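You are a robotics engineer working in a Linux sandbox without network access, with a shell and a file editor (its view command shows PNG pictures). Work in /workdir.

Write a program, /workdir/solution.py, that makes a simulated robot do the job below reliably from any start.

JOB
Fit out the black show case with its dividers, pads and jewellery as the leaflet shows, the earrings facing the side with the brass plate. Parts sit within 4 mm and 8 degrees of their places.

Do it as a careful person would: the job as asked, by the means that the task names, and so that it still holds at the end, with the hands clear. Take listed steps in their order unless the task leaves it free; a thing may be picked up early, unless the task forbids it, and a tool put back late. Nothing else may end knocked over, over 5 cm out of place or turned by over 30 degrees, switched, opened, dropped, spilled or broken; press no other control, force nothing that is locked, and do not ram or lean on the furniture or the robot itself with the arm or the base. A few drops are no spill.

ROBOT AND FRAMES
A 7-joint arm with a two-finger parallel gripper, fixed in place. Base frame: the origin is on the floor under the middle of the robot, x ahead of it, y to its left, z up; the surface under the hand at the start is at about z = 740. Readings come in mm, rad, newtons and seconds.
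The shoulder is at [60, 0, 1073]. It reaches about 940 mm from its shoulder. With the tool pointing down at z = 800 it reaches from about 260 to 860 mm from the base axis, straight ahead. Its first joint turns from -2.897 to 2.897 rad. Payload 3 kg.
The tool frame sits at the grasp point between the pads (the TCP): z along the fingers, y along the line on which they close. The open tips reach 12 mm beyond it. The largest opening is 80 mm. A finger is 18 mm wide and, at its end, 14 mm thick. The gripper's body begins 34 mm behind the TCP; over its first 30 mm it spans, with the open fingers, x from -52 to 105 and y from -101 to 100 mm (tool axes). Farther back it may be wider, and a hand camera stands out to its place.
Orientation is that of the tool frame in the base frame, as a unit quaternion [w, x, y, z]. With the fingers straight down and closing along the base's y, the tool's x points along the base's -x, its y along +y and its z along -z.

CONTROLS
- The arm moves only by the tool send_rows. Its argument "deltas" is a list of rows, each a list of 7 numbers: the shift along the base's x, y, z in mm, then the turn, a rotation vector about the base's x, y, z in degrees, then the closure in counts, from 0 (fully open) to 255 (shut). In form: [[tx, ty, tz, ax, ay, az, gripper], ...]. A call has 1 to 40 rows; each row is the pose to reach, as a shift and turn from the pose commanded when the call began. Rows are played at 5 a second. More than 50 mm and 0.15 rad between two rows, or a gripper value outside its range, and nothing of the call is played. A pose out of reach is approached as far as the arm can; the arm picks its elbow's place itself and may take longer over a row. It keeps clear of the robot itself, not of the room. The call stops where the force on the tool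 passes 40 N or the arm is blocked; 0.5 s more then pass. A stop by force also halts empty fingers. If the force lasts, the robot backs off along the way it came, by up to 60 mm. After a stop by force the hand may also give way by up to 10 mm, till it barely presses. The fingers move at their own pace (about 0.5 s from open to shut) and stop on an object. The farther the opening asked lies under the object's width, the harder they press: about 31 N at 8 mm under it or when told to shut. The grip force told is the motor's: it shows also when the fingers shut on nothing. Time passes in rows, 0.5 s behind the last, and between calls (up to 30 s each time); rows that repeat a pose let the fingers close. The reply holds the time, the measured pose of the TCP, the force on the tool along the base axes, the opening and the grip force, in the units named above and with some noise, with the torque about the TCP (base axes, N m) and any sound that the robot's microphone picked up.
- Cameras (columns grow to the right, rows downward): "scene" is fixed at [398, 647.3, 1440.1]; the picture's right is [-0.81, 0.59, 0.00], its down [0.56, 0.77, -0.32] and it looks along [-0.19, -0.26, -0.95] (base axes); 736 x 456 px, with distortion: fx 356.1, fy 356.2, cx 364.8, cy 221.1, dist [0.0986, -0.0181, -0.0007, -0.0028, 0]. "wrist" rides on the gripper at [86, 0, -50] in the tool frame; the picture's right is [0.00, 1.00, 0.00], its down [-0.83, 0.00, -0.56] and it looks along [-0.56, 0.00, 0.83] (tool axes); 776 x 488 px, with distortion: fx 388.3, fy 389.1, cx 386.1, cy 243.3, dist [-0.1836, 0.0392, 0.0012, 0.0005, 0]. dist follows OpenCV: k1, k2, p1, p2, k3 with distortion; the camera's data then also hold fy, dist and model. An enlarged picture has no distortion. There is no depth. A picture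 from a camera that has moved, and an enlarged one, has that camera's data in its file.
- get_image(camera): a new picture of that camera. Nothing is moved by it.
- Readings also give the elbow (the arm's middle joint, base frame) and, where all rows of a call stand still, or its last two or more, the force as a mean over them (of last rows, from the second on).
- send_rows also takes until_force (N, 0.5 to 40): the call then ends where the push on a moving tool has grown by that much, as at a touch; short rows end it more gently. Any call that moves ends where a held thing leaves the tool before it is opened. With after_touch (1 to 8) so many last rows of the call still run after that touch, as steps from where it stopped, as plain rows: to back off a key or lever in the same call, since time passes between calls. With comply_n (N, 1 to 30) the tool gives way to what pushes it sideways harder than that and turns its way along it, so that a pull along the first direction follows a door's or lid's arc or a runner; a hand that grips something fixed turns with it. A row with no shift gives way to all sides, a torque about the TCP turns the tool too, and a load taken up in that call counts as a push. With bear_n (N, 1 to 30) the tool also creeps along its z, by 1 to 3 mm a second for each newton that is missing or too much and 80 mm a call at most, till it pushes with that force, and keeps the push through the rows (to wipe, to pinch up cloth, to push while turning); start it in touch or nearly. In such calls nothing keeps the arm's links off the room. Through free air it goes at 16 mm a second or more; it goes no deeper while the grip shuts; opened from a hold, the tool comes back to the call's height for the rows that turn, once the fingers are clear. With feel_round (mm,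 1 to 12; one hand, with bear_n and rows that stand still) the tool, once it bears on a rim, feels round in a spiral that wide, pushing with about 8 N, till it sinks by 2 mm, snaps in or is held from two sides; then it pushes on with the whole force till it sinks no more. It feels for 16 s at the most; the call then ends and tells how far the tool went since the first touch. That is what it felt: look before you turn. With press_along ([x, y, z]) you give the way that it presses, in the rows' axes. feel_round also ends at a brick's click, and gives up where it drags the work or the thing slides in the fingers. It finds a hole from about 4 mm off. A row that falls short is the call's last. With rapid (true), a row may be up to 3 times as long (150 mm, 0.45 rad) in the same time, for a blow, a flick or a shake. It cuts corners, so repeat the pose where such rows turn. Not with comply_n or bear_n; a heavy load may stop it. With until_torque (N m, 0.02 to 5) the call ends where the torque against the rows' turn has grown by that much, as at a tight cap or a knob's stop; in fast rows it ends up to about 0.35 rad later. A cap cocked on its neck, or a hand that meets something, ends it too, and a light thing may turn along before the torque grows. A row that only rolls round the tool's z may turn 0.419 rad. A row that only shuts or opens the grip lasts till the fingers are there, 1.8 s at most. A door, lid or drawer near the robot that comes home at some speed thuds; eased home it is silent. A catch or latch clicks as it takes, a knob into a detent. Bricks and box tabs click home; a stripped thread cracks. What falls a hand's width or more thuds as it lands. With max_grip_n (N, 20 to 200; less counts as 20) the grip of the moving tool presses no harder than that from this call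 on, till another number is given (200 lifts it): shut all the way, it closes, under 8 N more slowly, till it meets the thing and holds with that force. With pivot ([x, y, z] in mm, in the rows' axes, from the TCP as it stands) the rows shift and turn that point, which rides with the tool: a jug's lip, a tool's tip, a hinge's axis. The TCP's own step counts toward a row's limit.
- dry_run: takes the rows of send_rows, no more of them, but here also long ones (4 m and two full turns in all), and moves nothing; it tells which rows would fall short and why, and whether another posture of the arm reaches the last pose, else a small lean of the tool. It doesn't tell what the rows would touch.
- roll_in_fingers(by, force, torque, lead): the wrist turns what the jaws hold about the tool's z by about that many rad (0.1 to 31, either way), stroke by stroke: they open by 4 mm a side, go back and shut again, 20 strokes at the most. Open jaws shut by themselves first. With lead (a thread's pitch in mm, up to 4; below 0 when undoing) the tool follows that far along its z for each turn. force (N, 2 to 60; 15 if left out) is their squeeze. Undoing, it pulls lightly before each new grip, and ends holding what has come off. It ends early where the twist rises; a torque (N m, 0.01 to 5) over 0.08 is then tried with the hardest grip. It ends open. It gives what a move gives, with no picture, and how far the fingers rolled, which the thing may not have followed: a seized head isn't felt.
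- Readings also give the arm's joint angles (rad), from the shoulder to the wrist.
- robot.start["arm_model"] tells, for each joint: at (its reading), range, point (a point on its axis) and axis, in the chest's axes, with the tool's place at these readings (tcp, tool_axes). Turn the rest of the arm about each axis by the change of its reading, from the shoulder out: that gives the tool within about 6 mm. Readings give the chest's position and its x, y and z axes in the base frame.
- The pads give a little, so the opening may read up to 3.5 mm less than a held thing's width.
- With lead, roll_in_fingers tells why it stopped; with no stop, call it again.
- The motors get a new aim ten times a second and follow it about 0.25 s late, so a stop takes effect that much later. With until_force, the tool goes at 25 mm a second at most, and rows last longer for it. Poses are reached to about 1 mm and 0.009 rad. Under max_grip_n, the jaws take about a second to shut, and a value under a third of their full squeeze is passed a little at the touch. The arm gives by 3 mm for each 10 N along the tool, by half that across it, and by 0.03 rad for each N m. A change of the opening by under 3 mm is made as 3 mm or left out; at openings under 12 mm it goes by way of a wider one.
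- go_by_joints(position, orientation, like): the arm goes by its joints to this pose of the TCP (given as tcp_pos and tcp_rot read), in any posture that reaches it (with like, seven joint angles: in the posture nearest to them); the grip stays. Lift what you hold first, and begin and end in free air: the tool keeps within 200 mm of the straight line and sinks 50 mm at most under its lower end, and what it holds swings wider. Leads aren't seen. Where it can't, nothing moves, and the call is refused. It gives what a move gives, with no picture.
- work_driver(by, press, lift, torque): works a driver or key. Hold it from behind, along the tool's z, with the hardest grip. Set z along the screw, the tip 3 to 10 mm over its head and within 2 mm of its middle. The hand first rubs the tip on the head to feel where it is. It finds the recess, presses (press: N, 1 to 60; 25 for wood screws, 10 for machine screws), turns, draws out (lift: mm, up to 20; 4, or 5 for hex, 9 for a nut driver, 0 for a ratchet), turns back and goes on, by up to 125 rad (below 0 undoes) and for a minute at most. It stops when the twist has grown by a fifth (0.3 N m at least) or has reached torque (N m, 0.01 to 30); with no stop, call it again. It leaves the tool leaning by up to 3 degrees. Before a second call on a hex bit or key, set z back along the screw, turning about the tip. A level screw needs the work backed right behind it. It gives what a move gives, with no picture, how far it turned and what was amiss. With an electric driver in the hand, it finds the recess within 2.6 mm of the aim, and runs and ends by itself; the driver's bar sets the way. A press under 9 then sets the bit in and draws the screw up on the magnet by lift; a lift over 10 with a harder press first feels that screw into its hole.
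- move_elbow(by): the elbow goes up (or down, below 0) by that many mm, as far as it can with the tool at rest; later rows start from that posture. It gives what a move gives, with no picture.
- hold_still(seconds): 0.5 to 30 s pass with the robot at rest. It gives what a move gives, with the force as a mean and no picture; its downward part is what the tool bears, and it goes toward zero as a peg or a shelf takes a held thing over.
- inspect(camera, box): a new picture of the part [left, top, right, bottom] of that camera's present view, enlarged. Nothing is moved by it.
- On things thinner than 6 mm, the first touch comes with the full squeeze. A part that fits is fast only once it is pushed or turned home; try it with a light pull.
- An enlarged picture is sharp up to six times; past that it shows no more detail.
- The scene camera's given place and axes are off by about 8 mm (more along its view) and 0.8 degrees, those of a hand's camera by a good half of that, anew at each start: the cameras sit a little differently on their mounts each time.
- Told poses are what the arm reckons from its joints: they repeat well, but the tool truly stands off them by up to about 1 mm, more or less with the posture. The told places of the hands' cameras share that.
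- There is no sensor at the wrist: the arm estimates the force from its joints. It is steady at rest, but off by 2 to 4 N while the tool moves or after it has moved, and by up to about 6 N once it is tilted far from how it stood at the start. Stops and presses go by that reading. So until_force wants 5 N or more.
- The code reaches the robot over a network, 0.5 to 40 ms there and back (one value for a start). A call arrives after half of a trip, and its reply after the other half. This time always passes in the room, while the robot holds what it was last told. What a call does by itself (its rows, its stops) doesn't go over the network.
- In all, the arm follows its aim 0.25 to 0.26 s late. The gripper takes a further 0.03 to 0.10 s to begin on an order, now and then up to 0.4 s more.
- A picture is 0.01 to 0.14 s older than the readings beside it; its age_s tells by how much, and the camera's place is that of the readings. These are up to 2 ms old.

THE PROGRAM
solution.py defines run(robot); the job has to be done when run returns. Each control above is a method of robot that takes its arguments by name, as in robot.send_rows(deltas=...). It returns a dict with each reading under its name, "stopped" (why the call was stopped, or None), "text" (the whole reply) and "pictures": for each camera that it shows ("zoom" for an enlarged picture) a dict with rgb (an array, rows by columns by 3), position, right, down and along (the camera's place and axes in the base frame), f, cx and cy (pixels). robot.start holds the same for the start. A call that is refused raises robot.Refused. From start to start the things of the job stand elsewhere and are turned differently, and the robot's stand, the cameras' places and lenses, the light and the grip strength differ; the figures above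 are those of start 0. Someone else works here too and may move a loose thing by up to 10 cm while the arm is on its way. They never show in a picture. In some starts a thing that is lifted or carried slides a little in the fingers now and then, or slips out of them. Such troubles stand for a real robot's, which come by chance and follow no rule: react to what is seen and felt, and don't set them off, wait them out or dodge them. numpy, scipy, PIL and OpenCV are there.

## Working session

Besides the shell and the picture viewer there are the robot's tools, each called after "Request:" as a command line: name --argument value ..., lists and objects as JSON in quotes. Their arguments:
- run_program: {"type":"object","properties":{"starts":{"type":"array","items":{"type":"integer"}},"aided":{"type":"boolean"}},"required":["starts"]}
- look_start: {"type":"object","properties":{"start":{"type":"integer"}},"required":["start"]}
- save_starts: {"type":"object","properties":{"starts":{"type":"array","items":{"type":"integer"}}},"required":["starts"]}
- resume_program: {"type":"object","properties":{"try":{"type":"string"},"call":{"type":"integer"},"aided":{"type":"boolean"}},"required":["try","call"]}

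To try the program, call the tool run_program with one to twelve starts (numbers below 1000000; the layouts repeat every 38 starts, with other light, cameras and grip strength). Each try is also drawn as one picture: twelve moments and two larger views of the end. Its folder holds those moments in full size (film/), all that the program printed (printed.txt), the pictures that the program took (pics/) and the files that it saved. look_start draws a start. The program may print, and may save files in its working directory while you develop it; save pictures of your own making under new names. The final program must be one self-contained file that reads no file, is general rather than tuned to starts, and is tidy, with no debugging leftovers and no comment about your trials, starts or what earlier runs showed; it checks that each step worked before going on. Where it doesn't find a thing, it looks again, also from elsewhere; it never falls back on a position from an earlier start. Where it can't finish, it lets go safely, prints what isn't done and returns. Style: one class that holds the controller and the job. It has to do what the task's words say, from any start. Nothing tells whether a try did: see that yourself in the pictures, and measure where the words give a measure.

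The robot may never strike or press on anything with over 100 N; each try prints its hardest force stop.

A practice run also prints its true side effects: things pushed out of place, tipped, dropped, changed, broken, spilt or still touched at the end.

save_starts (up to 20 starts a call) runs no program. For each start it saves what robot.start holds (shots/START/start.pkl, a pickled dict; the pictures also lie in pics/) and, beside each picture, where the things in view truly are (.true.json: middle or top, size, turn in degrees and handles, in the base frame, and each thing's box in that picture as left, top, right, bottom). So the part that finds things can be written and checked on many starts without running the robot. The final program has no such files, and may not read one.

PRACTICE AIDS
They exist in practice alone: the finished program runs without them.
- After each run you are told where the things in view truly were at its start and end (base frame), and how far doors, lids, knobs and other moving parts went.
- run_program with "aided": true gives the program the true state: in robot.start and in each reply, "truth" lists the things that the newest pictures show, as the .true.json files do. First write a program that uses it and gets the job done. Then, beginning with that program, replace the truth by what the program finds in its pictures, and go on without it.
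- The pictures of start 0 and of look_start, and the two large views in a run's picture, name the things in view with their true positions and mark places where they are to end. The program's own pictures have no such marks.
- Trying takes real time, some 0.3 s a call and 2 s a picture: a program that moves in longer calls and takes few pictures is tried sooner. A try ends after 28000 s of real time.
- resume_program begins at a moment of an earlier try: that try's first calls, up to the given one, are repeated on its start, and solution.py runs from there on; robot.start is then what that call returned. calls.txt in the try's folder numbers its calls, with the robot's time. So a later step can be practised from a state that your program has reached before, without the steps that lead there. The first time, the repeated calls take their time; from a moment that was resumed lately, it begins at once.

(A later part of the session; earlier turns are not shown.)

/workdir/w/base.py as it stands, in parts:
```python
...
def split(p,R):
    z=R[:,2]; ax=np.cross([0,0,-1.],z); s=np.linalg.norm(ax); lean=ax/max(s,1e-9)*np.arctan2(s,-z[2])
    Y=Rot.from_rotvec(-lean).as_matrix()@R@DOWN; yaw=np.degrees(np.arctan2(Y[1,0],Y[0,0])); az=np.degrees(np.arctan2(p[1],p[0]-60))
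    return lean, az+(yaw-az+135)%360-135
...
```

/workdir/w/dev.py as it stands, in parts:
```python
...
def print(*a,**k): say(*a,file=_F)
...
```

Request:
run_program --starts '[3012,3013,3014,3015,3016,3017,3018,3019,3020,3021,3022,3023]'

```text
start 3012: the program ran to its end; ended at 828 s after 588 calls; force stops 0; side effects: none; picture: runs/057_start3012/film.png
truly, at the start (base frame, mm): black show case middle [619.0, 390.0, 764.0], turned -46.0 degrees; long divider middle [519.0, 292.0, 765.0], turned -46.0 degrees; short divider middle [494.0, 268.0, 765.0], turned -46.0 degrees; short divider middle [469.0, 243.0, 765.0], turned -46.0 degrees; cream slotted pad middle [524.0, 599.0, 758.0], turned -45.0 degrees; pink earring card middle [907.0, 162.0, 785.0], turned -46.0 degrees; cream slotted pad middle [417.0, 663.0, 758.0], turned -49.0 degrees; black earring card middle [788.0, 283.0, 785.0], turned -46.0 degrees; cream slotted pad middle [395.0, 528.0, 758.0], turned -10.0 degrees; teal earring card middle [847.0, 223.0, 785.0], turned -46.0 degrees; blue finger pad middle [300.0, 612.0, 770.0], turned -160.0 degrees; gold band ring middle [292.0, 512.0, 753.0], turned -34.0 degrees; narrow gold bangle middle [231.0, 481.0, 755.0], turned -27.0 degrees; blue finger pad middle [878.0, 58.0, 770.0], turned -34.0 degrees; silver band ring middle [695.0, 67.0, 753.0], turned -33.0 degrees; narrow silver bangle middle [734.0, 3.0, 755.0], turned 18.0 degrees
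truly, at the end (base frame, mm): black show case middle [619.0, 391.0, 764.0], turned -46.0 degrees; long divider middle [619.0, 391.0, 766.0], turned -46.0 degrees; short divider middle [646.0, 362.0, 766.0], turned -136.0 degrees; short divider middle [591.0, 420.0, 766.0], turned -136.0 degrees; cream slotted pad middle [703.0, 361.0, 764.0], turned 135.0 degrees; pink earring card middle [589.0, 473.0, 794.0], turned -46.0 degrees; cream slotted pad middle [647.0, 419.0, 764.0], turned -45.0 degrees; black earring card middle [645.0, 416.0, 794.0], turned -45.0 degrees; cream slotted pad middle [591.0, 476.0, 764.0], turned -46.0 degrees; teal earring card middle [702.0, 358.0, 794.0], turned -45.0 degrees; blue finger pad middle [533.0, 420.0, 776.0], turned -136.0 degrees; gold band ring middle [534.0, 420.0, 764.0], turned -49.0 degrees; narrow gold bangle middle [590.0, 363.0, 778.0], turned -42.0 degrees; blue finger pad middle [645.0, 306.0, 776.0], turned 44.0 degrees; silver band ring middle [646.0, 307.0, 764.0], turned -32.0 degrees; narrow silver bangle middle [588.0, 363.0, 766.0], turned 30.0 degrees

start 3013: the program ran to its end; ended at 763 s after 558 calls; force stops 0; side effects: none; picture: runs/057_start3013/film.png
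truly, at the start (base frame, mm): black show case middle [724.0, -152.0, 764.0], turned -89.0 degrees; long divider middle [584.0, -156.0, 765.0], turned -89.0 degrees; short divider middle [549.0, -156.0, 765.0], turned -89.0 degrees; short divider middle [514.0, -157.0, 765.0], turned -89.0 degrees; cream slotted pad middle [765.0, 48.0, 758.0], turned -89.0 degrees; pink earring card middle [778.0, -516.0, 785.0], turned -89.0 degrees; cream slotted pad middle [816.0, 175.0, 758.0], turned 61.0 degrees; black earring card middle [774.0, -346.0, 785.0], turned -89.0 degrees; cream slotted pad middle [588.0, 128.0, 758.0], turned -14.0 degrees; teal earring card middle [776.0, -431.0, 785.0], turned -89.0 degrees; blue finger pad middle [650.0, 253.0, 770.0], turned 44.0 degrees; gold band ring middle [476.0, 116.0, 750.0], turned -139.0 degrees; narrow gold bangle middle [511.0, -26.0, 755.0], turned -165.0 degrees; blue finger pad middle [663.0, -354.0, 770.0], turned -89.0 degrees; silver band ring middle [702.0, -533.0, 753.0], turned -6.0 degrees; narrow silver bangle middle [521.0, -503.0, 755.0], turned -18.0 degrees
truly, at the end (base frame, mm): black show case middle [724.0, -152.0, 764.0], turned -89.0 degrees; long divider middle [724.0, -153.0, 766.0], turned -89.0 degrees; short divider middle [725.0, -192.0, 766.0], turned -179.0 degrees; short divider middle [723.0, -113.0, 766.0], turned -179.0 degrees; cream slotted pad middle [763.0, -151.0, 764.0], turned -89.0 degrees; pink earring card middle [759.0, -72.0, 794.0], turned -89.0 degrees; cream slotted pad middle [766.0, -232.0, 764.0], turned -89.0 degrees; black earring card middle [760.0, -152.0, 794.0], turned -89.0 degrees; cream slotted pad middle [762.0, -72.0, 764.0], turned 91.0 degrees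; teal earring card middle [762.0, -233.0, 794.0], turned -89.0 degrees; blue finger pad middle [683.0, -73.0, 776.0], turned 1.0 degrees; gold band ring middle [682.0, -73.0, 764.0], turned -143.0 degrees; narrow gold bangle middle [684.0, -153.0, 778.0], turned -165.0 degrees; blue finger pad middle [686.0, -233.0, 776.0], turned -89.0 degrees; silver band ring middle [686.0, -233.0, 764.0], turned 8.0 degrees; narrow silver bangle middle [684.0, -154.0, 766.0], turned -5.0 degrees

start 3014: the program ran to its end; ended at 827 s after 609 calls; force stops 0; side effects: none; picture: runs/057_start3014/film.png
truly, at the start (base frame, mm): black show case middle [515.0, 341.0, 764.0], turned -48.0 degrees; long divider middle [411.0, 247.0, 765.0], turned -48.0 degrees; short divider middle [385.0, 224.0, 765.0], turned -48.0 degrees; short divider middle [359.0, 200.0, 765.0], turned -48.0 degrees; cream slotted pad middle [415.0, 520.0, 758.0], turned -48.0 degrees; pink earring card middle [793.0, 100.0, 785.0], turned -48.0 degrees; cream slotted pad middle [340.0, 624.0, 758.0], turned 5.0 degrees; black earring card middle [680.0, 226.0, 785.0], turned -48.0 degrees; cream slotted pad middle [313.0, 472.0, 758.0], turned -88.0 degrees; teal earring card middle [737.0, 163.0, 785.0], turned -48.0 degrees; blue finger pad middle [172.0, 565.0, 770.0], turned 80.0 degrees; gold band ring middle [259.0, 304.0, 753.0], turned -47.0 degrees; narrow gold bangle middle [126.0, 449.0, 755.0], turned -102.0 degrees; blue finger pad middle [601.0, 149.0, 770.0], turned -48.0 degrees; silver band ring middle [458.0, 141.0, 753.0], turned 163.0 degrees; narrow silver bangle middle [584.0, -37.0, 755.0], turned -141.0 degrees
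truly, at the end (base frame, mm): black show case middle [515.0, 341.0, 764.0], turned -48.0 degrees; long divider middle [515.0, 341.0, 766.0], turned -48.0 degrees; short divider middle [542.0, 311.0, 766.0], turned -138.0 degrees; short divider middle [489.0, 371.0, 766.0], turned -138.0 degrees; cream slotted pad middle [545.0, 368.0, 764.0], turned -48.0 degrees; pink earring card middle [488.0, 425.0, 794.0], turned -48.0 degrees; cream slotted pad middle [599.0, 308.0, 764.0], turned -48.0 degrees; black earring card middle [543.0, 365.0, 794.0], turned -48.0 degrees; cream slotted pad middle [491.0, 427.0, 764.0], turned -48.0 degrees; teal earring card middle [596.0, 305.0, 794.0], turned -48.0 degrees; blue finger pad middle [432.0, 374.0, 776.0], turned 42.0 degrees; gold band ring middle [433.0, 374.0, 764.0], turned -63.0 degrees; narrow gold bangle middle [486.0, 314.0, 778.0], turned -132.0 degrees; blue finger pad middle [540.0, 254.0, 776.0], turned -48.0 degrees; silver band ring middle [540.0, 254.0, 764.0], turned 163.0 degrees; narrow silver bangle middle [485.0, 314.0, 766.0], turned -129.0 degrees

start 3015: the program ran to its end; ended at 817 s after 599 calls; force stops 0; side effects: none; picture: runs/057_start3015/film.png
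truly, at the start (base frame, mm): black show case middle [607.0, 394.0, 764.0], turned -45.0 degrees; long divider middle [507.0, 295.0, 765.0], turned -45.0 degrees; short divider middle [483.0, 270.0, 765.0], turned -45.0 degrees; short divider middle [458.0, 246.0, 765.0], turned -45.0 degrees; cream slotted pad middle [498.0, 567.0, 758.0], turned -45.0 degrees; pink earring card middle [896.0, 167.0, 785.0], turned -45.0 degrees; cream slotted pad middle [477.0, 688.0, 757.0], turned 73.0 degrees; black earring card middle [777.0, 288.0, 785.0], turned -45.0 degrees; cream slotted pad middle [394.0, 495.0, 758.0], turned 172.0 degrees; teal earring card middle [837.0, 227.0, 785.0], turned -45.0 degrees; blue finger pad middle [341.0, 633.0, 770.0], turned 136.0 degrees; gold band ring middle [257.0, 500.0, 753.0], turned -83.0 degrees; narrow gold bangle middle [276.0, 390.0, 754.0], turned -115.0 degrees; blue finger pad middle [702.0, 206.0, 770.0], turned -45.0 degrees; silver band ring middle [359.0, 300.0, 750.0], turned 26.0 degrees; narrow silver bangle middle [638.0, 68.0, 755.0], turned -112.0 degrees
truly, at the end (base frame, mm): black show case middle [607.0, 394.0, 764.0], turned -45.0 degrees; long divider middle [607.0, 394.0, 766.0], turned -45.0 degrees; short divider middle [635.0, 366.0, 766.0], turned -135.0 degrees; short divider middle [579.0, 423.0, 766.0], turned -135.0 degrees; cream slotted pad middle [635.0, 423.0, 764.0], turned -45.0 degrees; pink earring card middle [577.0, 476.0, 794.0], turned -45.0 degrees; cream slotted pad middle [692.0, 366.0, 764.0], turned -45.0 degrees; black earring card middle [633.0, 421.0, 794.0], turned -45.0 degrees; cream slotted pad middle [579.0, 479.0, 764.0], turned 135.0 degrees; teal earring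 card middle [690.0, 363.0, 794.0], turned -45.0 degrees; blue finger pad middle [522.0, 423.0, 776.0], turned 135.0 degrees; gold band ring middle [522.0, 424.0, 764.0], turned -100.0 degrees; narrow gold bangle middle [578.0, 366.0, 778.0], turned -116.0 degrees; blue finger pad middle [634.0, 309.0, 776.0], turned -45.0 degrees; silver band ring middle [634.0, 308.0, 764.0], turned -4.0 degrees; narrow silver bangle middle [579.0, 367.0, 766.0], turned -97.0 degrees

start 3016: the program ran to its end; ended at 857 s after 607 calls; force stops 0; side effects: none; picture: runs/057_start3016/film.png
truly, at the start (base frame, mm): black show case middle [600.0, 345.0, 764.0], turned -44.0 degrees; long divider middle [503.0, 244.0, 765.0], turned -44.0 degrees; short divider middle [479.0, 218.0, 765.0], turned -44.0 degrees; short divider middle [455.0, 193.0, 765.0], turned -44.0 degrees; cream slotted pad middle [504.0, 518.0, 758.0], turned 38.0 degrees; pink earring card middle [896.0, 126.0, 785.0], turned -44.0 degrees; cream slotted pad middle [413.0, 630.0, 758.0], turned -86.0 degrees; black earring card middle [773.0, 243.0, 785.0], turned -44.0 degrees; cream slotted pad middle [410.0, 436.0, 758.0], turned -44.0 degrees; teal earring card middle [834.0, 185.0, 785.0], turned -44.0 degrees; blue finger pad middle [253.0, 554.0, 770.0], turned 134.0 degrees; gold band ring middle [234.0, 353.0, 744.0], turned -76.0 degrees; narrow gold bangle middle [315.0, 298.0, 755.0], turned -26.0 degrees; blue finger pad middle [700.0, 160.0, 770.0], turned -44.0 degrees; silver band ring middle [774.0, -36.0, 753.0], turned 151.0 degrees; narrow silver bangle middle [642.0, 8.0, 755.0], turned 165.0 degrees
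truly, at the end (base frame, mm): black show case middle [600.0, 345.0, 764.0], turned -44.0 degrees; long divider middle [600.0, 345.0, 766.0], turned -44.0 degrees; short divider middle [629.0, 317.0, 766.0], turned -134.0 degrees; short divider middle [571.0, 373.0, 766.0], turned -134.0 degrees; cream slotted pad middle [628.0, 374.0, 764.0], turned 136.0 degrees; pink earring card middle [568.0, 426.0, 794.0], turned -44.0 degrees; cream slotted pad middle [685.0, 319.0, 764.0], turned 136.0 degrees; black earring card middle [626.0, 371.0, 794.0], turned -44.0 degrees; cream slotted pad middle [569.0, 430.0, 764.0], turned -44.0 degrees; teal earring card middle [683.0, 316.0, 794.0], turned -44.0 degrees; blue finger pad middle [514.0, 371.0, 776.0], turned 136.0 degrees; gold band ring middle [515.0, 372.0, 764.0], turned -77.0 degrees; narrow gold bangle middle [572.0, 316.0, 778.0], turned -42.0 degrees; blue finger pad middle [630.0, 261.0, 776.0], turned -44.0 degrees; silver band ring middle [631.0, 262.0, 764.0], turned 165.0 degrees; narrow silver bangle middle [571.0, 316.0, 766.0], turned 180.0 degrees

start 3017: the program ran to its end; ended at 793 s after 593 calls; force stops 0; side effects: none; picture: runs/057_start3017/film.png
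truly, at the start (base frame, mm): black show case middle [591.0, 428.0, 764.0], turned -45.0 degrees; long divider middle [491.0, 330.0, 765.0], turned -45.0 degrees; short divider middle [466.0, 305.0, 765.0], turned -45.0 degrees; short divider middle [441.0, 280.0, 765.0], turned -45.0 degrees; cream slotted pad middle [483.0, 602.0, 758.0], turned -45.0 degrees; pink earring card middle [880.0, 200.0, 785.0], turned -45.0 degrees; cream slotted pad middle [422.0, 720.0, 758.0], turned 13.0 degrees; black earring card middle [760.0, 321.0, 785.0], turned -45.0 degrees; cream slotted pad middle [404.0, 525.0, 758.0], turned -45.0 degrees; teal earring card middle [820.0, 260.0, 785.0], turned -45.0 degrees; blue finger pad middle [297.0, 479.0, 770.0], turned -127.0 degrees; gold band ring middle [386.0, 387.0, 753.0], turned -46.0 degrees; narrow gold bangle middle [221.0, 555.0, 755.0], turned 61.0 degrees; blue finger pad middle [685.0, 240.0, 770.0], turned -45.0 degrees; silver band ring middle [852.0, 129.0, 753.0], turned 78.0 degrees; narrow silver bangle middle [621.0, 81.0, 755.0], turned 55.0 degrees
truly, at the end (base frame, mm): black show case middle [591.0, 428.0, 764.0], turned -45.0 degrees; long divider middle [591.0, 428.0, 766.0], turned -45.0 degrees; short divider middle [619.0, 400.0, 766.0], turned -135.0 degrees; short divider middle [563.0, 457.0, 766.0], turned -135.0 degrees; cream slotted pad middle [619.0, 456.0, 764.0], turned -45.0 degrees; pink earring card middle [561.0, 511.0, 794.0], turned -45.0 degrees; cream slotted pad middle [676.0, 399.0, 764.0], turned -46.0 degrees; black earring card middle [617.0, 454.0, 794.0], turned -45.0 degrees; cream slotted pad middle [563.0, 513.0, 764.0], turned -45.0 degrees; teal earring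 card middle [673.0, 396.0, 794.0], turned -46.0 degrees; blue finger pad middle [507.0, 458.0, 776.0], turned -135.0 degrees; gold band ring middle [506.0, 457.0, 764.0], turned -46.0 degrees; narrow gold bangle middle [562.0, 400.0, 778.0], turned 46.0 degrees; blue finger pad middle [619.0, 343.0, 776.0], turned -45.0 degrees; silver band ring middle [620.0, 344.0, 764.0], turned 79.0 degrees; narrow silver bangle middle [562.0, 400.0, 766.0], turned 70.0 degrees

start 3018: the program ran to its end; ended at 848 s after 586 calls; force stops 0; side effects: none; picture: runs/057_start3018/film.png
truly, at the start (base frame, mm): black show case middle [531.0, 387.0, 764.0], turned -44.0 degrees; long divider middle [434.0, 286.0, 765.0], turned -44.0 degrees; short divider middle [410.0, 261.0, 765.0], turned -44.0 degrees; short divider middle [386.0, 235.0, 765.0], turned -44.0 degrees; cream slotted pad middle [406.0, 706.0, 754.0], turned -147.0 degrees; pink earring card middle [826.0, 167.0, 785.0], turned -44.0 degrees; cream slotted pad middle [339.0, 634.0, 758.0], turned -44.0 degrees; black earring card middle [704.0, 284.0, 785.0], turned -44.0 degrees; cream slotted pad middle [342.0, 478.0, 758.0], turned -44.0 degrees; teal earring card middle [765.0, 225.0, 785.0], turned -44.0 degrees; blue finger pad middle [263.0, 555.0, 770.0], turned -44.0 degrees; gold band ring middle [154.0, 548.0, 753.0], turned 18.0 degrees; narrow gold bangle middle [255.0, 438.0, 755.0], turned -25.0 degrees; blue finger pad middle [603.0, 86.0, 770.0], turned 32.0 degrees; silver band ring middle [451.0, 139.0, 753.0], turned -4.0 degrees; narrow silver bangle middle [786.0, 41.0, 754.0], turned -101.0 degrees
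truly, at the end (base frame, mm): black show case middle [531.0, 387.0, 764.0], turned -44.0 degrees; long divider middle [531.0, 387.0, 766.0], turned -44.0 degrees; short divider middle [560.0, 359.0, 766.0], turned -134.0 degrees; short divider middle [503.0, 415.0, 766.0], turned -134.0 degrees; cream slotted pad middle [617.0, 360.0, 764.0], turned 136.0 degrees; pink earring card middle [499.0, 469.0, 794.0], turned -44.0 degrees; cream slotted pad middle [558.0, 416.0, 764.0], turned -44.0 degrees; black earring card middle [556.0, 413.0, 794.0], turned -44.0 degrees; cream slotted pad middle [501.0, 472.0, 764.0], turned -44.0 degrees; teal earring card middle [615.0, 357.0, 794.0], turned -44.0 degrees; blue finger pad middle [446.0, 413.0, 776.0], turned -44.0 degrees; gold band ring middle [446.0, 413.0, 764.0], turned 3.0 degrees; narrow gold bangle middle [504.0, 358.0, 778.0], turned -40.0 degrees; blue finger pad middle [561.0, 302.0, 776.0], turned 46.0 degrees; silver band ring middle [561.0, 303.0, 764.0], turned -4.0 degrees; narrow silver bangle middle [503.0, 358.0, 766.0], turned -50.0 degrees

start 3019: the program ran to its end; ended at 871 s after 641 calls; force stops 0; side effects: none; picture: runs/057_start3019/film.png
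truly, at the start (base frame, mm): black show case middle [563.0, 540.0, 764.0], turned 127.0 degrees; long divider middle [450.0, 428.0, 765.0], turned -47.0 degrees; short divider middle [424.0, 404.0, 765.0], turned -47.0 degrees; short divider middle [399.0, 380.0, 765.0], turned -47.0 degrees; cream slotted pad middle [447.0, 701.0, 758.0], turned -47.0 degrees; pink earring card middle [836.0, 291.0, 785.0], turned -47.0 degrees; cream slotted pad middle [371.0, 781.0, 758.0], turned -47.0 degrees; black earring card middle [719.0, 415.0, 785.0], turned -47.0 degrees; cream slotted pad middle [367.0, 625.0, 758.0], turned -47.0 degrees; teal earring card middle [777.0, 353.0, 785.0], turned -47.0 degrees; blue finger pad middle [212.0, 667.0, 770.0], turned 2.0 degrees; gold band ring middle [474.0, 258.0, 751.0], turned 73.0 degrees; narrow gold bangle middle [289.0, 557.0, 755.0], turned -25.0 degrees; blue finger pad middle [653.0, 351.0, 770.0], turned -68.0 degrees; silver band ring middle [797.0, 213.0, 753.0], turned 170.0 degrees; narrow silver bangle middle [652.0, 143.0, 755.0], turned -149.0 degrees
truly, at the end (base frame, mm): black show case middle [563.0, 540.0, 764.0], turned 127.0 degrees; long divider middle [563.0, 540.0, 766.0], turned -53.0 degrees; short divider middle [539.0, 573.0, 766.0], turned -143.0 degrees; short divider middle [587.0, 508.0, 766.0], turned -143.0 degrees; cream slotted pad middle [531.0, 517.0, 764.0], turned -53.0 degrees; pink earring card middle [581.0, 455.0, 794.0], turned 126.0 degrees; cream slotted pad middle [483.0, 580.0, 764.0], turned -54.0 degrees; black earring card middle [534.0, 519.0, 794.0], turned 127.0 degrees; cream slotted pad middle [579.0, 452.0, 764.0], turned -54.0 degrees; teal earring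 card middle [486.0, 582.0, 794.0], turned 126.0 degrees; blue finger pad middle [548.0, 629.0, 776.0], turned -53.0 degrees; gold band ring middle [644.0, 500.0, 764.0], turned -27.0 degrees; narrow gold bangle middle [596.0, 564.0, 778.0], turned -40.0 degrees; blue finger pad middle [644.0, 500.0, 776.0], turned -143.0 degrees; silver band ring middle [549.0, 629.0, 764.0], turned 170.0 degrees; narrow silver bangle middle [595.0, 565.0, 766.0], turned -133.0 degrees

start 3020: the program ran to its end; ended at 709 s after 522 calls; force stops 0; side effects: none; picture: runs/057_start3020/film.png
truly, at the start (base frame, mm): black show case middle [507.0, 353.0, 764.0], turned -44.0 degrees; long divider middle [409.0, 252.0, 765.0], turned -44.0 degrees; short divider middle [384.0, 227.0, 765.0], turned -44.0 degrees; short divider middle [360.0, 202.0, 765.0], turned -44.0 degrees; cream slotted pad middle [395.0, 525.0, 758.0], turned -44.0 degrees; pink earring card middle [800.0, 131.0, 785.0], turned -44.0 degrees; cream slotted pad middle [330.0, 650.0, 758.0], turned -70.0 degrees; black earring card middle [678.0, 249.0, 785.0], turned -44.0 degrees; cream slotted pad middle [318.0, 446.0, 758.0], turned -44.0 degrees; teal earring card middle [739.0, 190.0, 785.0], turned -44.0 degrees; blue finger pad middle [261.0, 549.0, 770.0], turned -99.0 degrees; gold band ring middle [265.0, 275.0, 753.0], turned -156.0 degrees; narrow gold bangle middle [165.0, 421.0, 755.0], turned 180.0 degrees; blue finger pad middle [590.0, 160.0, 770.0], turned 112.0 degrees; silver band ring middle [425.0, 96.0, 750.0], turned 103.0 degrees; narrow silver bangle middle [570.0, 3.0, 755.0], turned -32.0 degrees
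truly, at the end (base frame, mm): black show case middle [507.0, 353.0, 764.0], turned -44.0 degrees; long divider middle [507.0, 353.0, 766.0], turned -44.0 degrees; short divider middle [535.0, 325.0, 766.0], turned -134.0 degrees; short divider middle [478.0, 381.0, 766.0], turned -134.0 degrees; cream slotted pad middle [534.0, 382.0, 764.0], turned -44.0 degrees; pink earring card middle [475.0, 434.0, 794.0], turned -44.0 degrees; cream slotted pad middle [592.0, 326.0, 764.0], turned 136.0 degrees; black earring card middle [532.0, 379.0, 794.0], turned -44.0 degrees; cream slotted pad middle [477.0, 437.0, 764.0], turned -44.0 degrees; teal earring card middle [590.0, 323.0, 794.0], turned -44.0 degrees; blue finger pad middle [421.0, 380.0, 776.0], turned -134.0 degrees; gold band ring middle [421.0, 381.0, 764.0], turned -156.0 degrees; narrow gold bangle middle [479.0, 326.0, 778.0], turned 165.0 degrees; blue finger pad middle [536.0, 268.0, 776.0], turned 136.0 degrees; silver band ring middle [536.0, 268.0, 764.0], turned 96.0 degrees; narrow silver bangle middle [479.0, 324.0, 766.0], turned -17.0 degrees

start 3021: the program ran to its end; ended at 736 s after 529 calls; force stops 0; side effects: none; picture: runs/057_start3021/film.png
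truly, at the start (base frame, mm): black show case middle [573.0, 275.0, 764.0], turned -46.0 degrees; long divider middle [472.0, 178.0, 765.0], turned -46.0 degrees; short divider middle [447.0, 154.0, 765.0], turned -46.0 degrees; short divider middle [421.0, 130.0, 765.0], turned -46.0 degrees; cream slotted pad middle [468.0, 451.0, 758.0], turned -46.0 degrees; pink earring card middle [858.0, 42.0, 785.0], turned -46.0 degrees; cream slotted pad middle [413.0, 553.0, 758.0], turned 117.0 degrees; black earring card middle [741.0, 165.0, 785.0], turned -46.0 degrees; cream slotted pad middle [259.0, 431.0, 758.0], turned 26.0 degrees; teal earring card middle [800.0, 104.0, 785.0], turned -46.0 degrees; blue finger pad middle [302.0, 323.0, 770.0], turned -117.0 degrees; gold band ring middle [321.0, 219.0, 753.0], turned -87.0 degrees; narrow gold bangle middle [277.0, 553.0, 755.0], turned 142.0 degrees; blue finger pad middle [670.0, 99.0, 770.0], turned -75.0 degrees; silver band ring middle [796.0, -60.0, 753.0], turned 133.0 degrees; narrow silver bangle middle [691.0, -109.0, 755.0], turned -114.0 degrees
truly, at the end (base frame, mm): black show case middle [573.0, 275.0, 764.0], turned -46.0 degrees; long divider middle [573.0, 275.0, 766.0], turned -46.0 degrees; short divider middle [601.0, 247.0, 766.0], turned -136.0 degrees; short divider middle [545.0, 304.0, 766.0], turned -136.0 degrees; cream slotted pad middle [602.0, 303.0, 764.0], turned -46.0 degrees; pink earring card middle [544.0, 359.0, 794.0], turned -46.0 degrees; cream slotted pad middle [658.0, 245.0, 764.0], turned -47.0 degrees; black earring card middle [600.0, 300.0, 794.0], turned -46.0 degrees; cream slotted pad middle [547.0, 361.0, 764.0], turned 134.0 degrees; teal earring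 card middle [655.0, 243.0, 794.0], turned -47.0 degrees; blue finger pad middle [489.0, 306.0, 776.0], turned -136.0 degrees; gold band ring middle [489.0, 307.0, 764.0], turned -87.0 degrees; narrow gold bangle middle [544.0, 248.0, 778.0], turned 126.0 degrees; blue finger pad middle [599.0, 190.0, 776.0], turned -46.0 degrees; silver band ring middle [600.0, 190.0, 764.0], turned 149.0 degrees; narrow silver bangle middle [545.0, 248.0, 766.0], turned -99.0 degrees

start 3022: the program ran to its end; ended at 697 s after 504 calls; force stops 0; side effects: none; picture: runs/057_start3022/film.png
truly, at the start (base frame, mm): black show case middle [572.0, 372.0, 764.0], turned -47.0 degrees; long divider middle [470.0, 276.0, 765.0], turned -47.0 degrees; short divider middle [444.0, 252.0, 765.0], turned -47.0 degrees; short divider middle [419.0, 228.0, 765.0], turned -47.0 degrees; cream slotted pad middle [467.0, 548.0, 758.0], turned -47.0 degrees; pink earring card middle [856.0, 138.0, 785.0], turned -47.0 degrees; cream slotted pad middle [369.0, 648.0, 758.0], turned 141.0 degrees; black earring card middle [739.0, 262.0, 785.0], turned -47.0 degrees; cream slotted pad middle [387.0, 473.0, 758.0], turned -47.0 degrees; teal earring card middle [797.0, 200.0, 785.0], turned -47.0 degrees; blue finger pad middle [283.0, 581.0, 770.0], turned -1.0 degrees; gold band ring middle [499.0, 148.0, 753.0], turned -131.0 degrees; narrow gold bangle middle [317.0, 403.0, 755.0], turned -98.0 degrees; blue finger pad middle [701.0, 153.0, 770.0], turned 3.0 degrees; silver band ring middle [594.0, 131.0, 753.0], turned -29.0 degrees; narrow silver bangle middle [646.0, -23.0, 755.0], turned 112.0 degrees
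truly, at the end (base frame, mm): black show case middle [572.0, 372.0, 764.0], turned -47.0 degrees; long divider middle [572.0, 372.0, 766.0], turned -47.0 degrees; short divider middle [599.0, 343.0, 766.0], turned -137.0 degrees; short divider middle [544.0, 402.0, 766.0], turned -137.0 degrees; cream slotted pad middle [601.0, 400.0, 764.0], turned -47.0 degrees; pink earring card middle [544.0, 457.0, 794.0], turned -47.0 degrees; cream slotted pad middle [655.0, 341.0, 764.0], turned -47.0 degrees; black earring card middle [599.0, 397.0, 794.0], turned -47.0 degrees; cream slotted pad middle [546.0, 458.0, 764.0], turned -47.0 degrees; teal earring card middle [654.0, 339.0, 794.0], turned -47.0 degrees; blue finger pad middle [488.0, 403.0, 776.0], turned -47.0 degrees; gold band ring middle [489.0, 404.0, 764.0], turned -115.0 degrees; narrow gold bangle middle [541.0, 345.0, 778.0], turned -113.0 degrees; blue finger pad middle [598.0, 286.0, 776.0], turned 43.0 degrees; silver band ring middle [598.0, 286.0, 764.0], turned -29.0 degrees; narrow silver bangle middle [542.0, 346.0, 766.0], turned 127.0 degrees

start 3023: the program ran to its end; ended at 966 s after 713 calls; force stops 0; side effects: none; picture: runs/057_start3023/film.png
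truly, at the start (base frame, mm): black show case middle [575.0, -12.0, 764.0], turned -89.0 degrees; long divider middle [435.0, -14.0, 765.0], turned -89.0 degrees; short divider middle [400.0, -14.0, 765.0], turned -89.0 degrees; short divider middle [365.0, -15.0, 765.0], turned -89.0 degrees; cream slotted pad middle [617.0, 189.0, 758.0], turned -89.0 degrees; pink earring card middle [627.0, -376.0, 785.0], turned -89.0 degrees; cream slotted pad middle [616.0, 299.0, 758.0], turned -89.0 degrees; black earring card middle [624.0, -206.0, 785.0], turned -89.0 degrees; cream slotted pad middle [445.0, 185.0, 758.0], turned -176.0 degrees; teal earring card middle [625.0, -291.0, 785.0], turned -89.0 degrees; blue finger pad middle [501.0, 340.0, 770.0], turned 67.0 degrees; gold band ring middle [363.0, 218.0, 753.0], turned 82.0 degrees; narrow gold bangle middle [354.0, 289.0, 755.0], turned -89.0 degrees; blue finger pad middle [371.0, -227.0, 770.0], turned -119.0 degrees; silver band ring middle [379.0, 133.0, 753.0], turned 38.0 degrees; narrow silver bangle middle [520.0, -406.0, 755.0], turned 128.0 degrees
truly, at the end (base frame, mm): black show case middle [575.0, -12.0, 764.0], turned -89.0 degrees; long divider middle [575.0, -11.0, 766.0], turned -89.0 degrees; short divider middle [576.0, -51.0, 766.0], turned -179.0 degrees; short divider middle [575.0, 29.0, 766.0], turned -179.0 degrees; cream slotted pad middle [615.0, -11.0, 764.0], turned -89.0 degrees; pink earring card middle [610.0, 70.0, 794.0], turned -89.0 degrees; cream slotted pad middle [616.0, -91.0, 764.0], turned 91.0 degrees; black earring card middle [612.0, -11.0, 794.0], turned -89.0 degrees; cream slotted pad middle [614.0, 69.0, 764.0], turned -89.0 degrees; teal earring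 card middle [613.0, -91.0, 794.0], turned -89.0 degrees; blue finger pad middle [534.0, 68.0, 776.0], turned 91.0 degrees; gold band ring middle [535.0, 69.0, 764.0], turned 67.0 degrees; narrow gold bangle middle [535.0, -12.0, 778.0], turned -120.0 degrees; blue finger pad middle [537.0, -93.0, 776.0], turned -89.0 degrees; silver band ring middle [537.0, -92.0, 764.0], turned 23.0 degrees; narrow silver bangle middle [535.0, -12.0, 766.0], turned 140.0 degrees
```

```bash
cd /workdir; cmp solution.py /tmp/final_057.py && cmp solution.py runs/057_start3023/solution.py && echo same; wc -c runs/057_*/printed.txt | tail -13
cat > /tmp/chk2.py <<'EOF'
import numpy as np
D={
3012:(-46,"619 391 619 391 646 362 591 420 703 361 589 473 647 419 645 416 591 476 702 358 533 420 534 420 590 363 645 306 646 307 588 363"),
3013:(-89,"724 -152 724 -153 725 -192 723 -113 763 -151 759 -72 766 -232 760 -152 762 -72 762 -233 683 -73 682 -73 684 -153 686 -233 686 -233 684 -154"),
3014:(-48,"515 341 515 341 542 311 489 371 545 368 488 425 599 308 543 365 491 427 596 305 432 374 433 374 486 314 540 254 540 254 485 314"),
3015:(-45,"607 394 607 394 635 366 579 423 635 423 577 476 692 366 633 421 579 479 690 363 522 423 522 424 578 366 634 309 634 308 579 367"),
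3016:(-44,"600 345 600 345 629 317 571 373 628 374 568 426 685 319 626 371 569 430 683 316 514 371 515 372 572 316 630 261 631 262 571 316"),
3017:(-45,"591 428 591 428 619 400 563 457 619 456 561 511 676 399 617 454 563 513 673 396 507 458 506 457 562 400 619 343 620 344 562 400"),
3018:(-44,"531 387 531 387 560 359 503 415 617 360 499 469 558 416 556 413 501 472 615 357 446 413 446 413 504 358 561 302 561 303 503 358"),
3019:(127,"563 540 563 540 539 573 587 508 531 517 581 455 483 580 534 519 579 452 486 582 548 629 644 500 596 564 644 500 549 629 595 565"),
3020:(-44,"507 353 507 353 535 325 478 381 534 382 475 434 592 326 532 379 477 437 590 323 421 380 421 381 479 326 536 268 536 268 479 324"),
3021:(-46,"573 275 573 275 601 247 545 304 602 303 544 359 658 245 600 300 547 361 655 243 489 306 489 307 544 248 599 190 600 190 545 248"),
3022:(-47,"572 372 572 372 599 343 544 402 601 400 544 457 655 341 599 397 546 458 654 339 488 403 489 404 541 345 598 286 598 286 542 346"),
3023:(-89,"575 -12 575 -11 576 -51 575 29 615 -11 610 70 616 -91 612 -11 614 69 613 -91 534 68 535 69 535 -12 537 -93 537 -92 535 -12")}
N="long short short cream pink cream black cream teal blue goldring goldbangle blue silverring silverbangle".split()
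G=dict(long=[(0,0)],short=[(-40,0),(40,0)],cream=[(x,40) for x in(-80,0,80)],pink=[(-80,36.7)],black=[(0,36.7)],teal=[(80,36.7)],blue=[(-80,-40),(80,-40)],goldring=[(-80,-40)],silverring=[(80,-40)],goldbangle=[(0,-40)],silverbangle=[(0,-40)])
for s,(a,t) in D.items():
    P=np.array(t.split(),float).reshape(-1,2); a=np.radians(a); R=np.array([[np.cos(a),-np.sin(a)],[np.sin(a),np.cos(a)]])
    L=(P[1:]-P[0])@R; e=[min(np.hypot(*(p-g)) for g in G[n]) for n,p in zip(N,L)]
    print(s,'worst %.1f'%max(e),N[int(np.argmax(e))])
EOF
python /tmp/chk2.py
python - <<'EOF'
from PIL import Image, ImageDraw
import glob
m=Image.new('RGB',(4*480,3*302))
for k,d in enumerate(sorted(glob.glob('/workdir/runs/057_*'))):
    f=sorted(glob.glob(d+'/pics/*_wrist.png'),key=lambda f:int(f.split('/')[-1].split('_')[0]))
    im=Image.open(f[-1]).rotate(180).resize((480,302)); ImageDraw.Draw(im).text((4,4),d[-4:],fill='yellow'); m.paste(im,(480*(k%4),302*(k//4)))
m.save('/workdir/w/m.png')
EOF
grep -n -i "trial\|start [0-9]\|debug\|open(\|pickle\|truth" solution.py; grep -c "^class " solution.py
```

```text
same
0 runs/057_start3012/printed.txt
0 runs/057_start3013/printed.txt
0 runs/057_start3014/printed.txt
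0 runs/057_start3015/printed.txt
0 runs/057_start3016/printed.txt
0 runs/057_start3017/printed.txt
0 runs/057_start3018/printed.txt
0 runs/057_start3019/printed.txt
0 runs/057_start3020/printed.txt
0 runs/057_start3021/printed.txt
0 runs/057_start3022/printed.txt
0 runs/057_start3023/printed.txt
0 total
3012 worst 2.2 silverbangle
3013 worst 1.7 teal
3014 worst 1.4 blue
3015 worst 1.7 goldring
3016 worst 1.8 silverring
3017 worst 1.9 blue
3018 worst 1.3 teal
3019 worst 2.4 silverring
3020 worst 1.8 goldbangle
3021 worst 2.3 goldring
3022 worst 1.8 goldbangle
3023 worst 2.2 goldring
1
```

View /workdir/w/m.png

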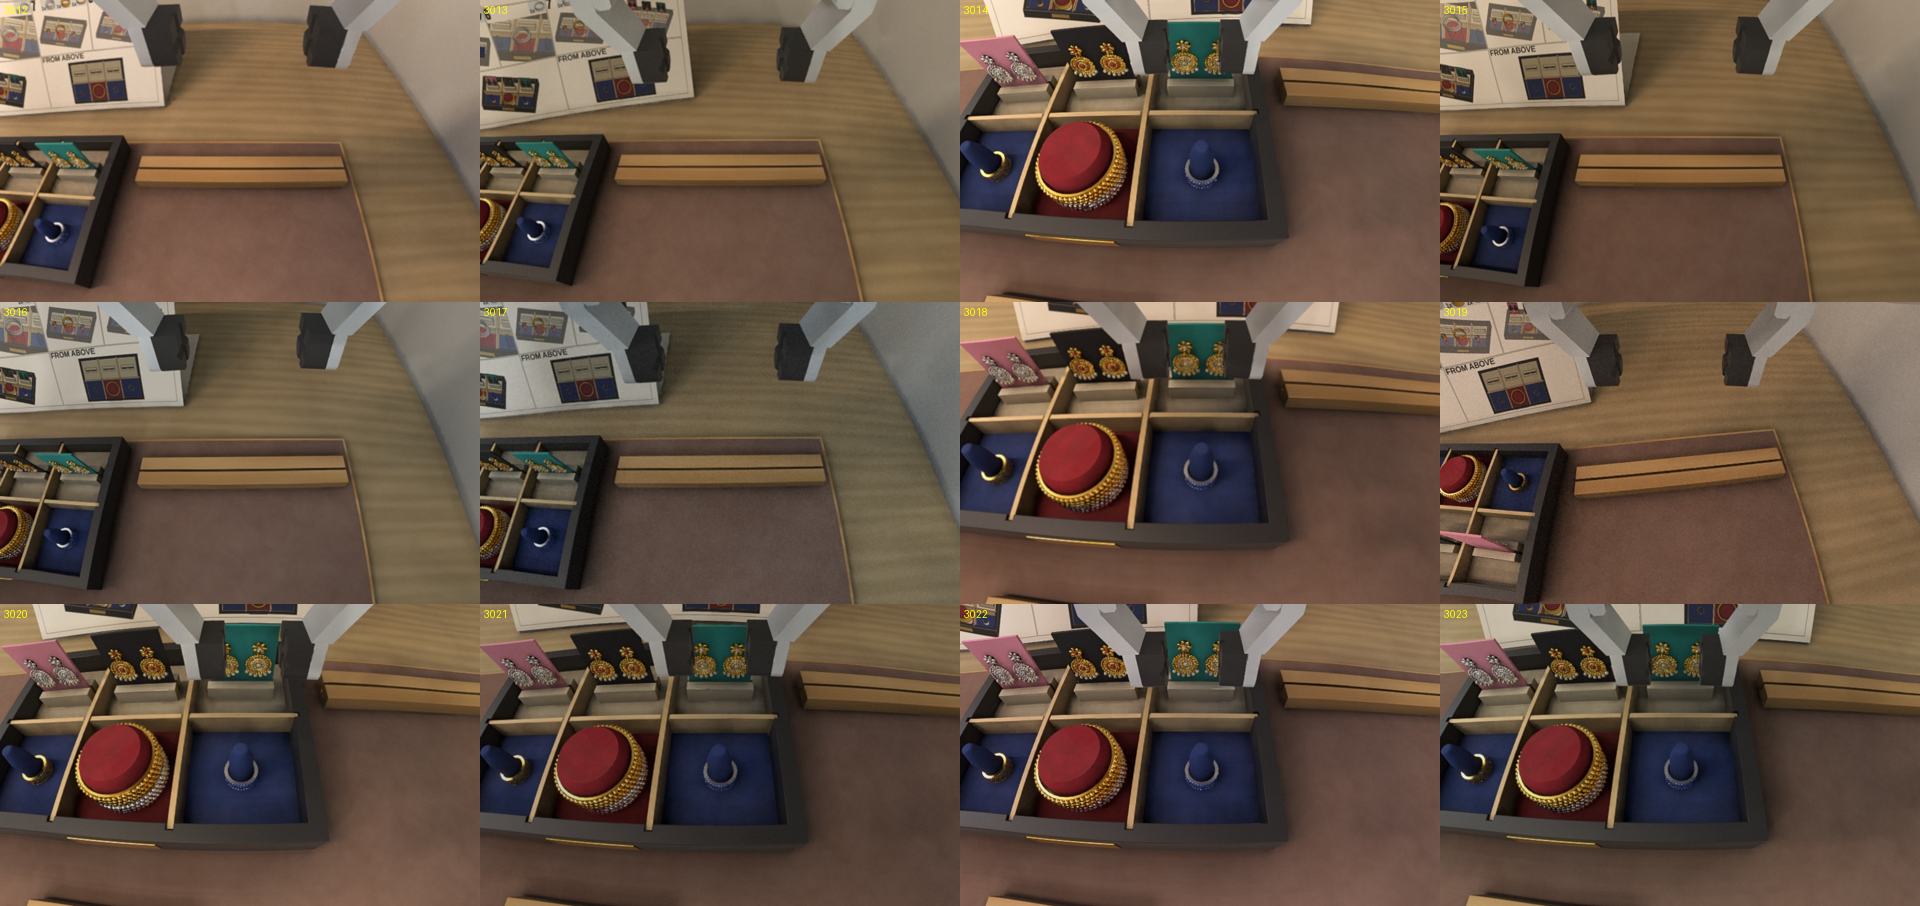

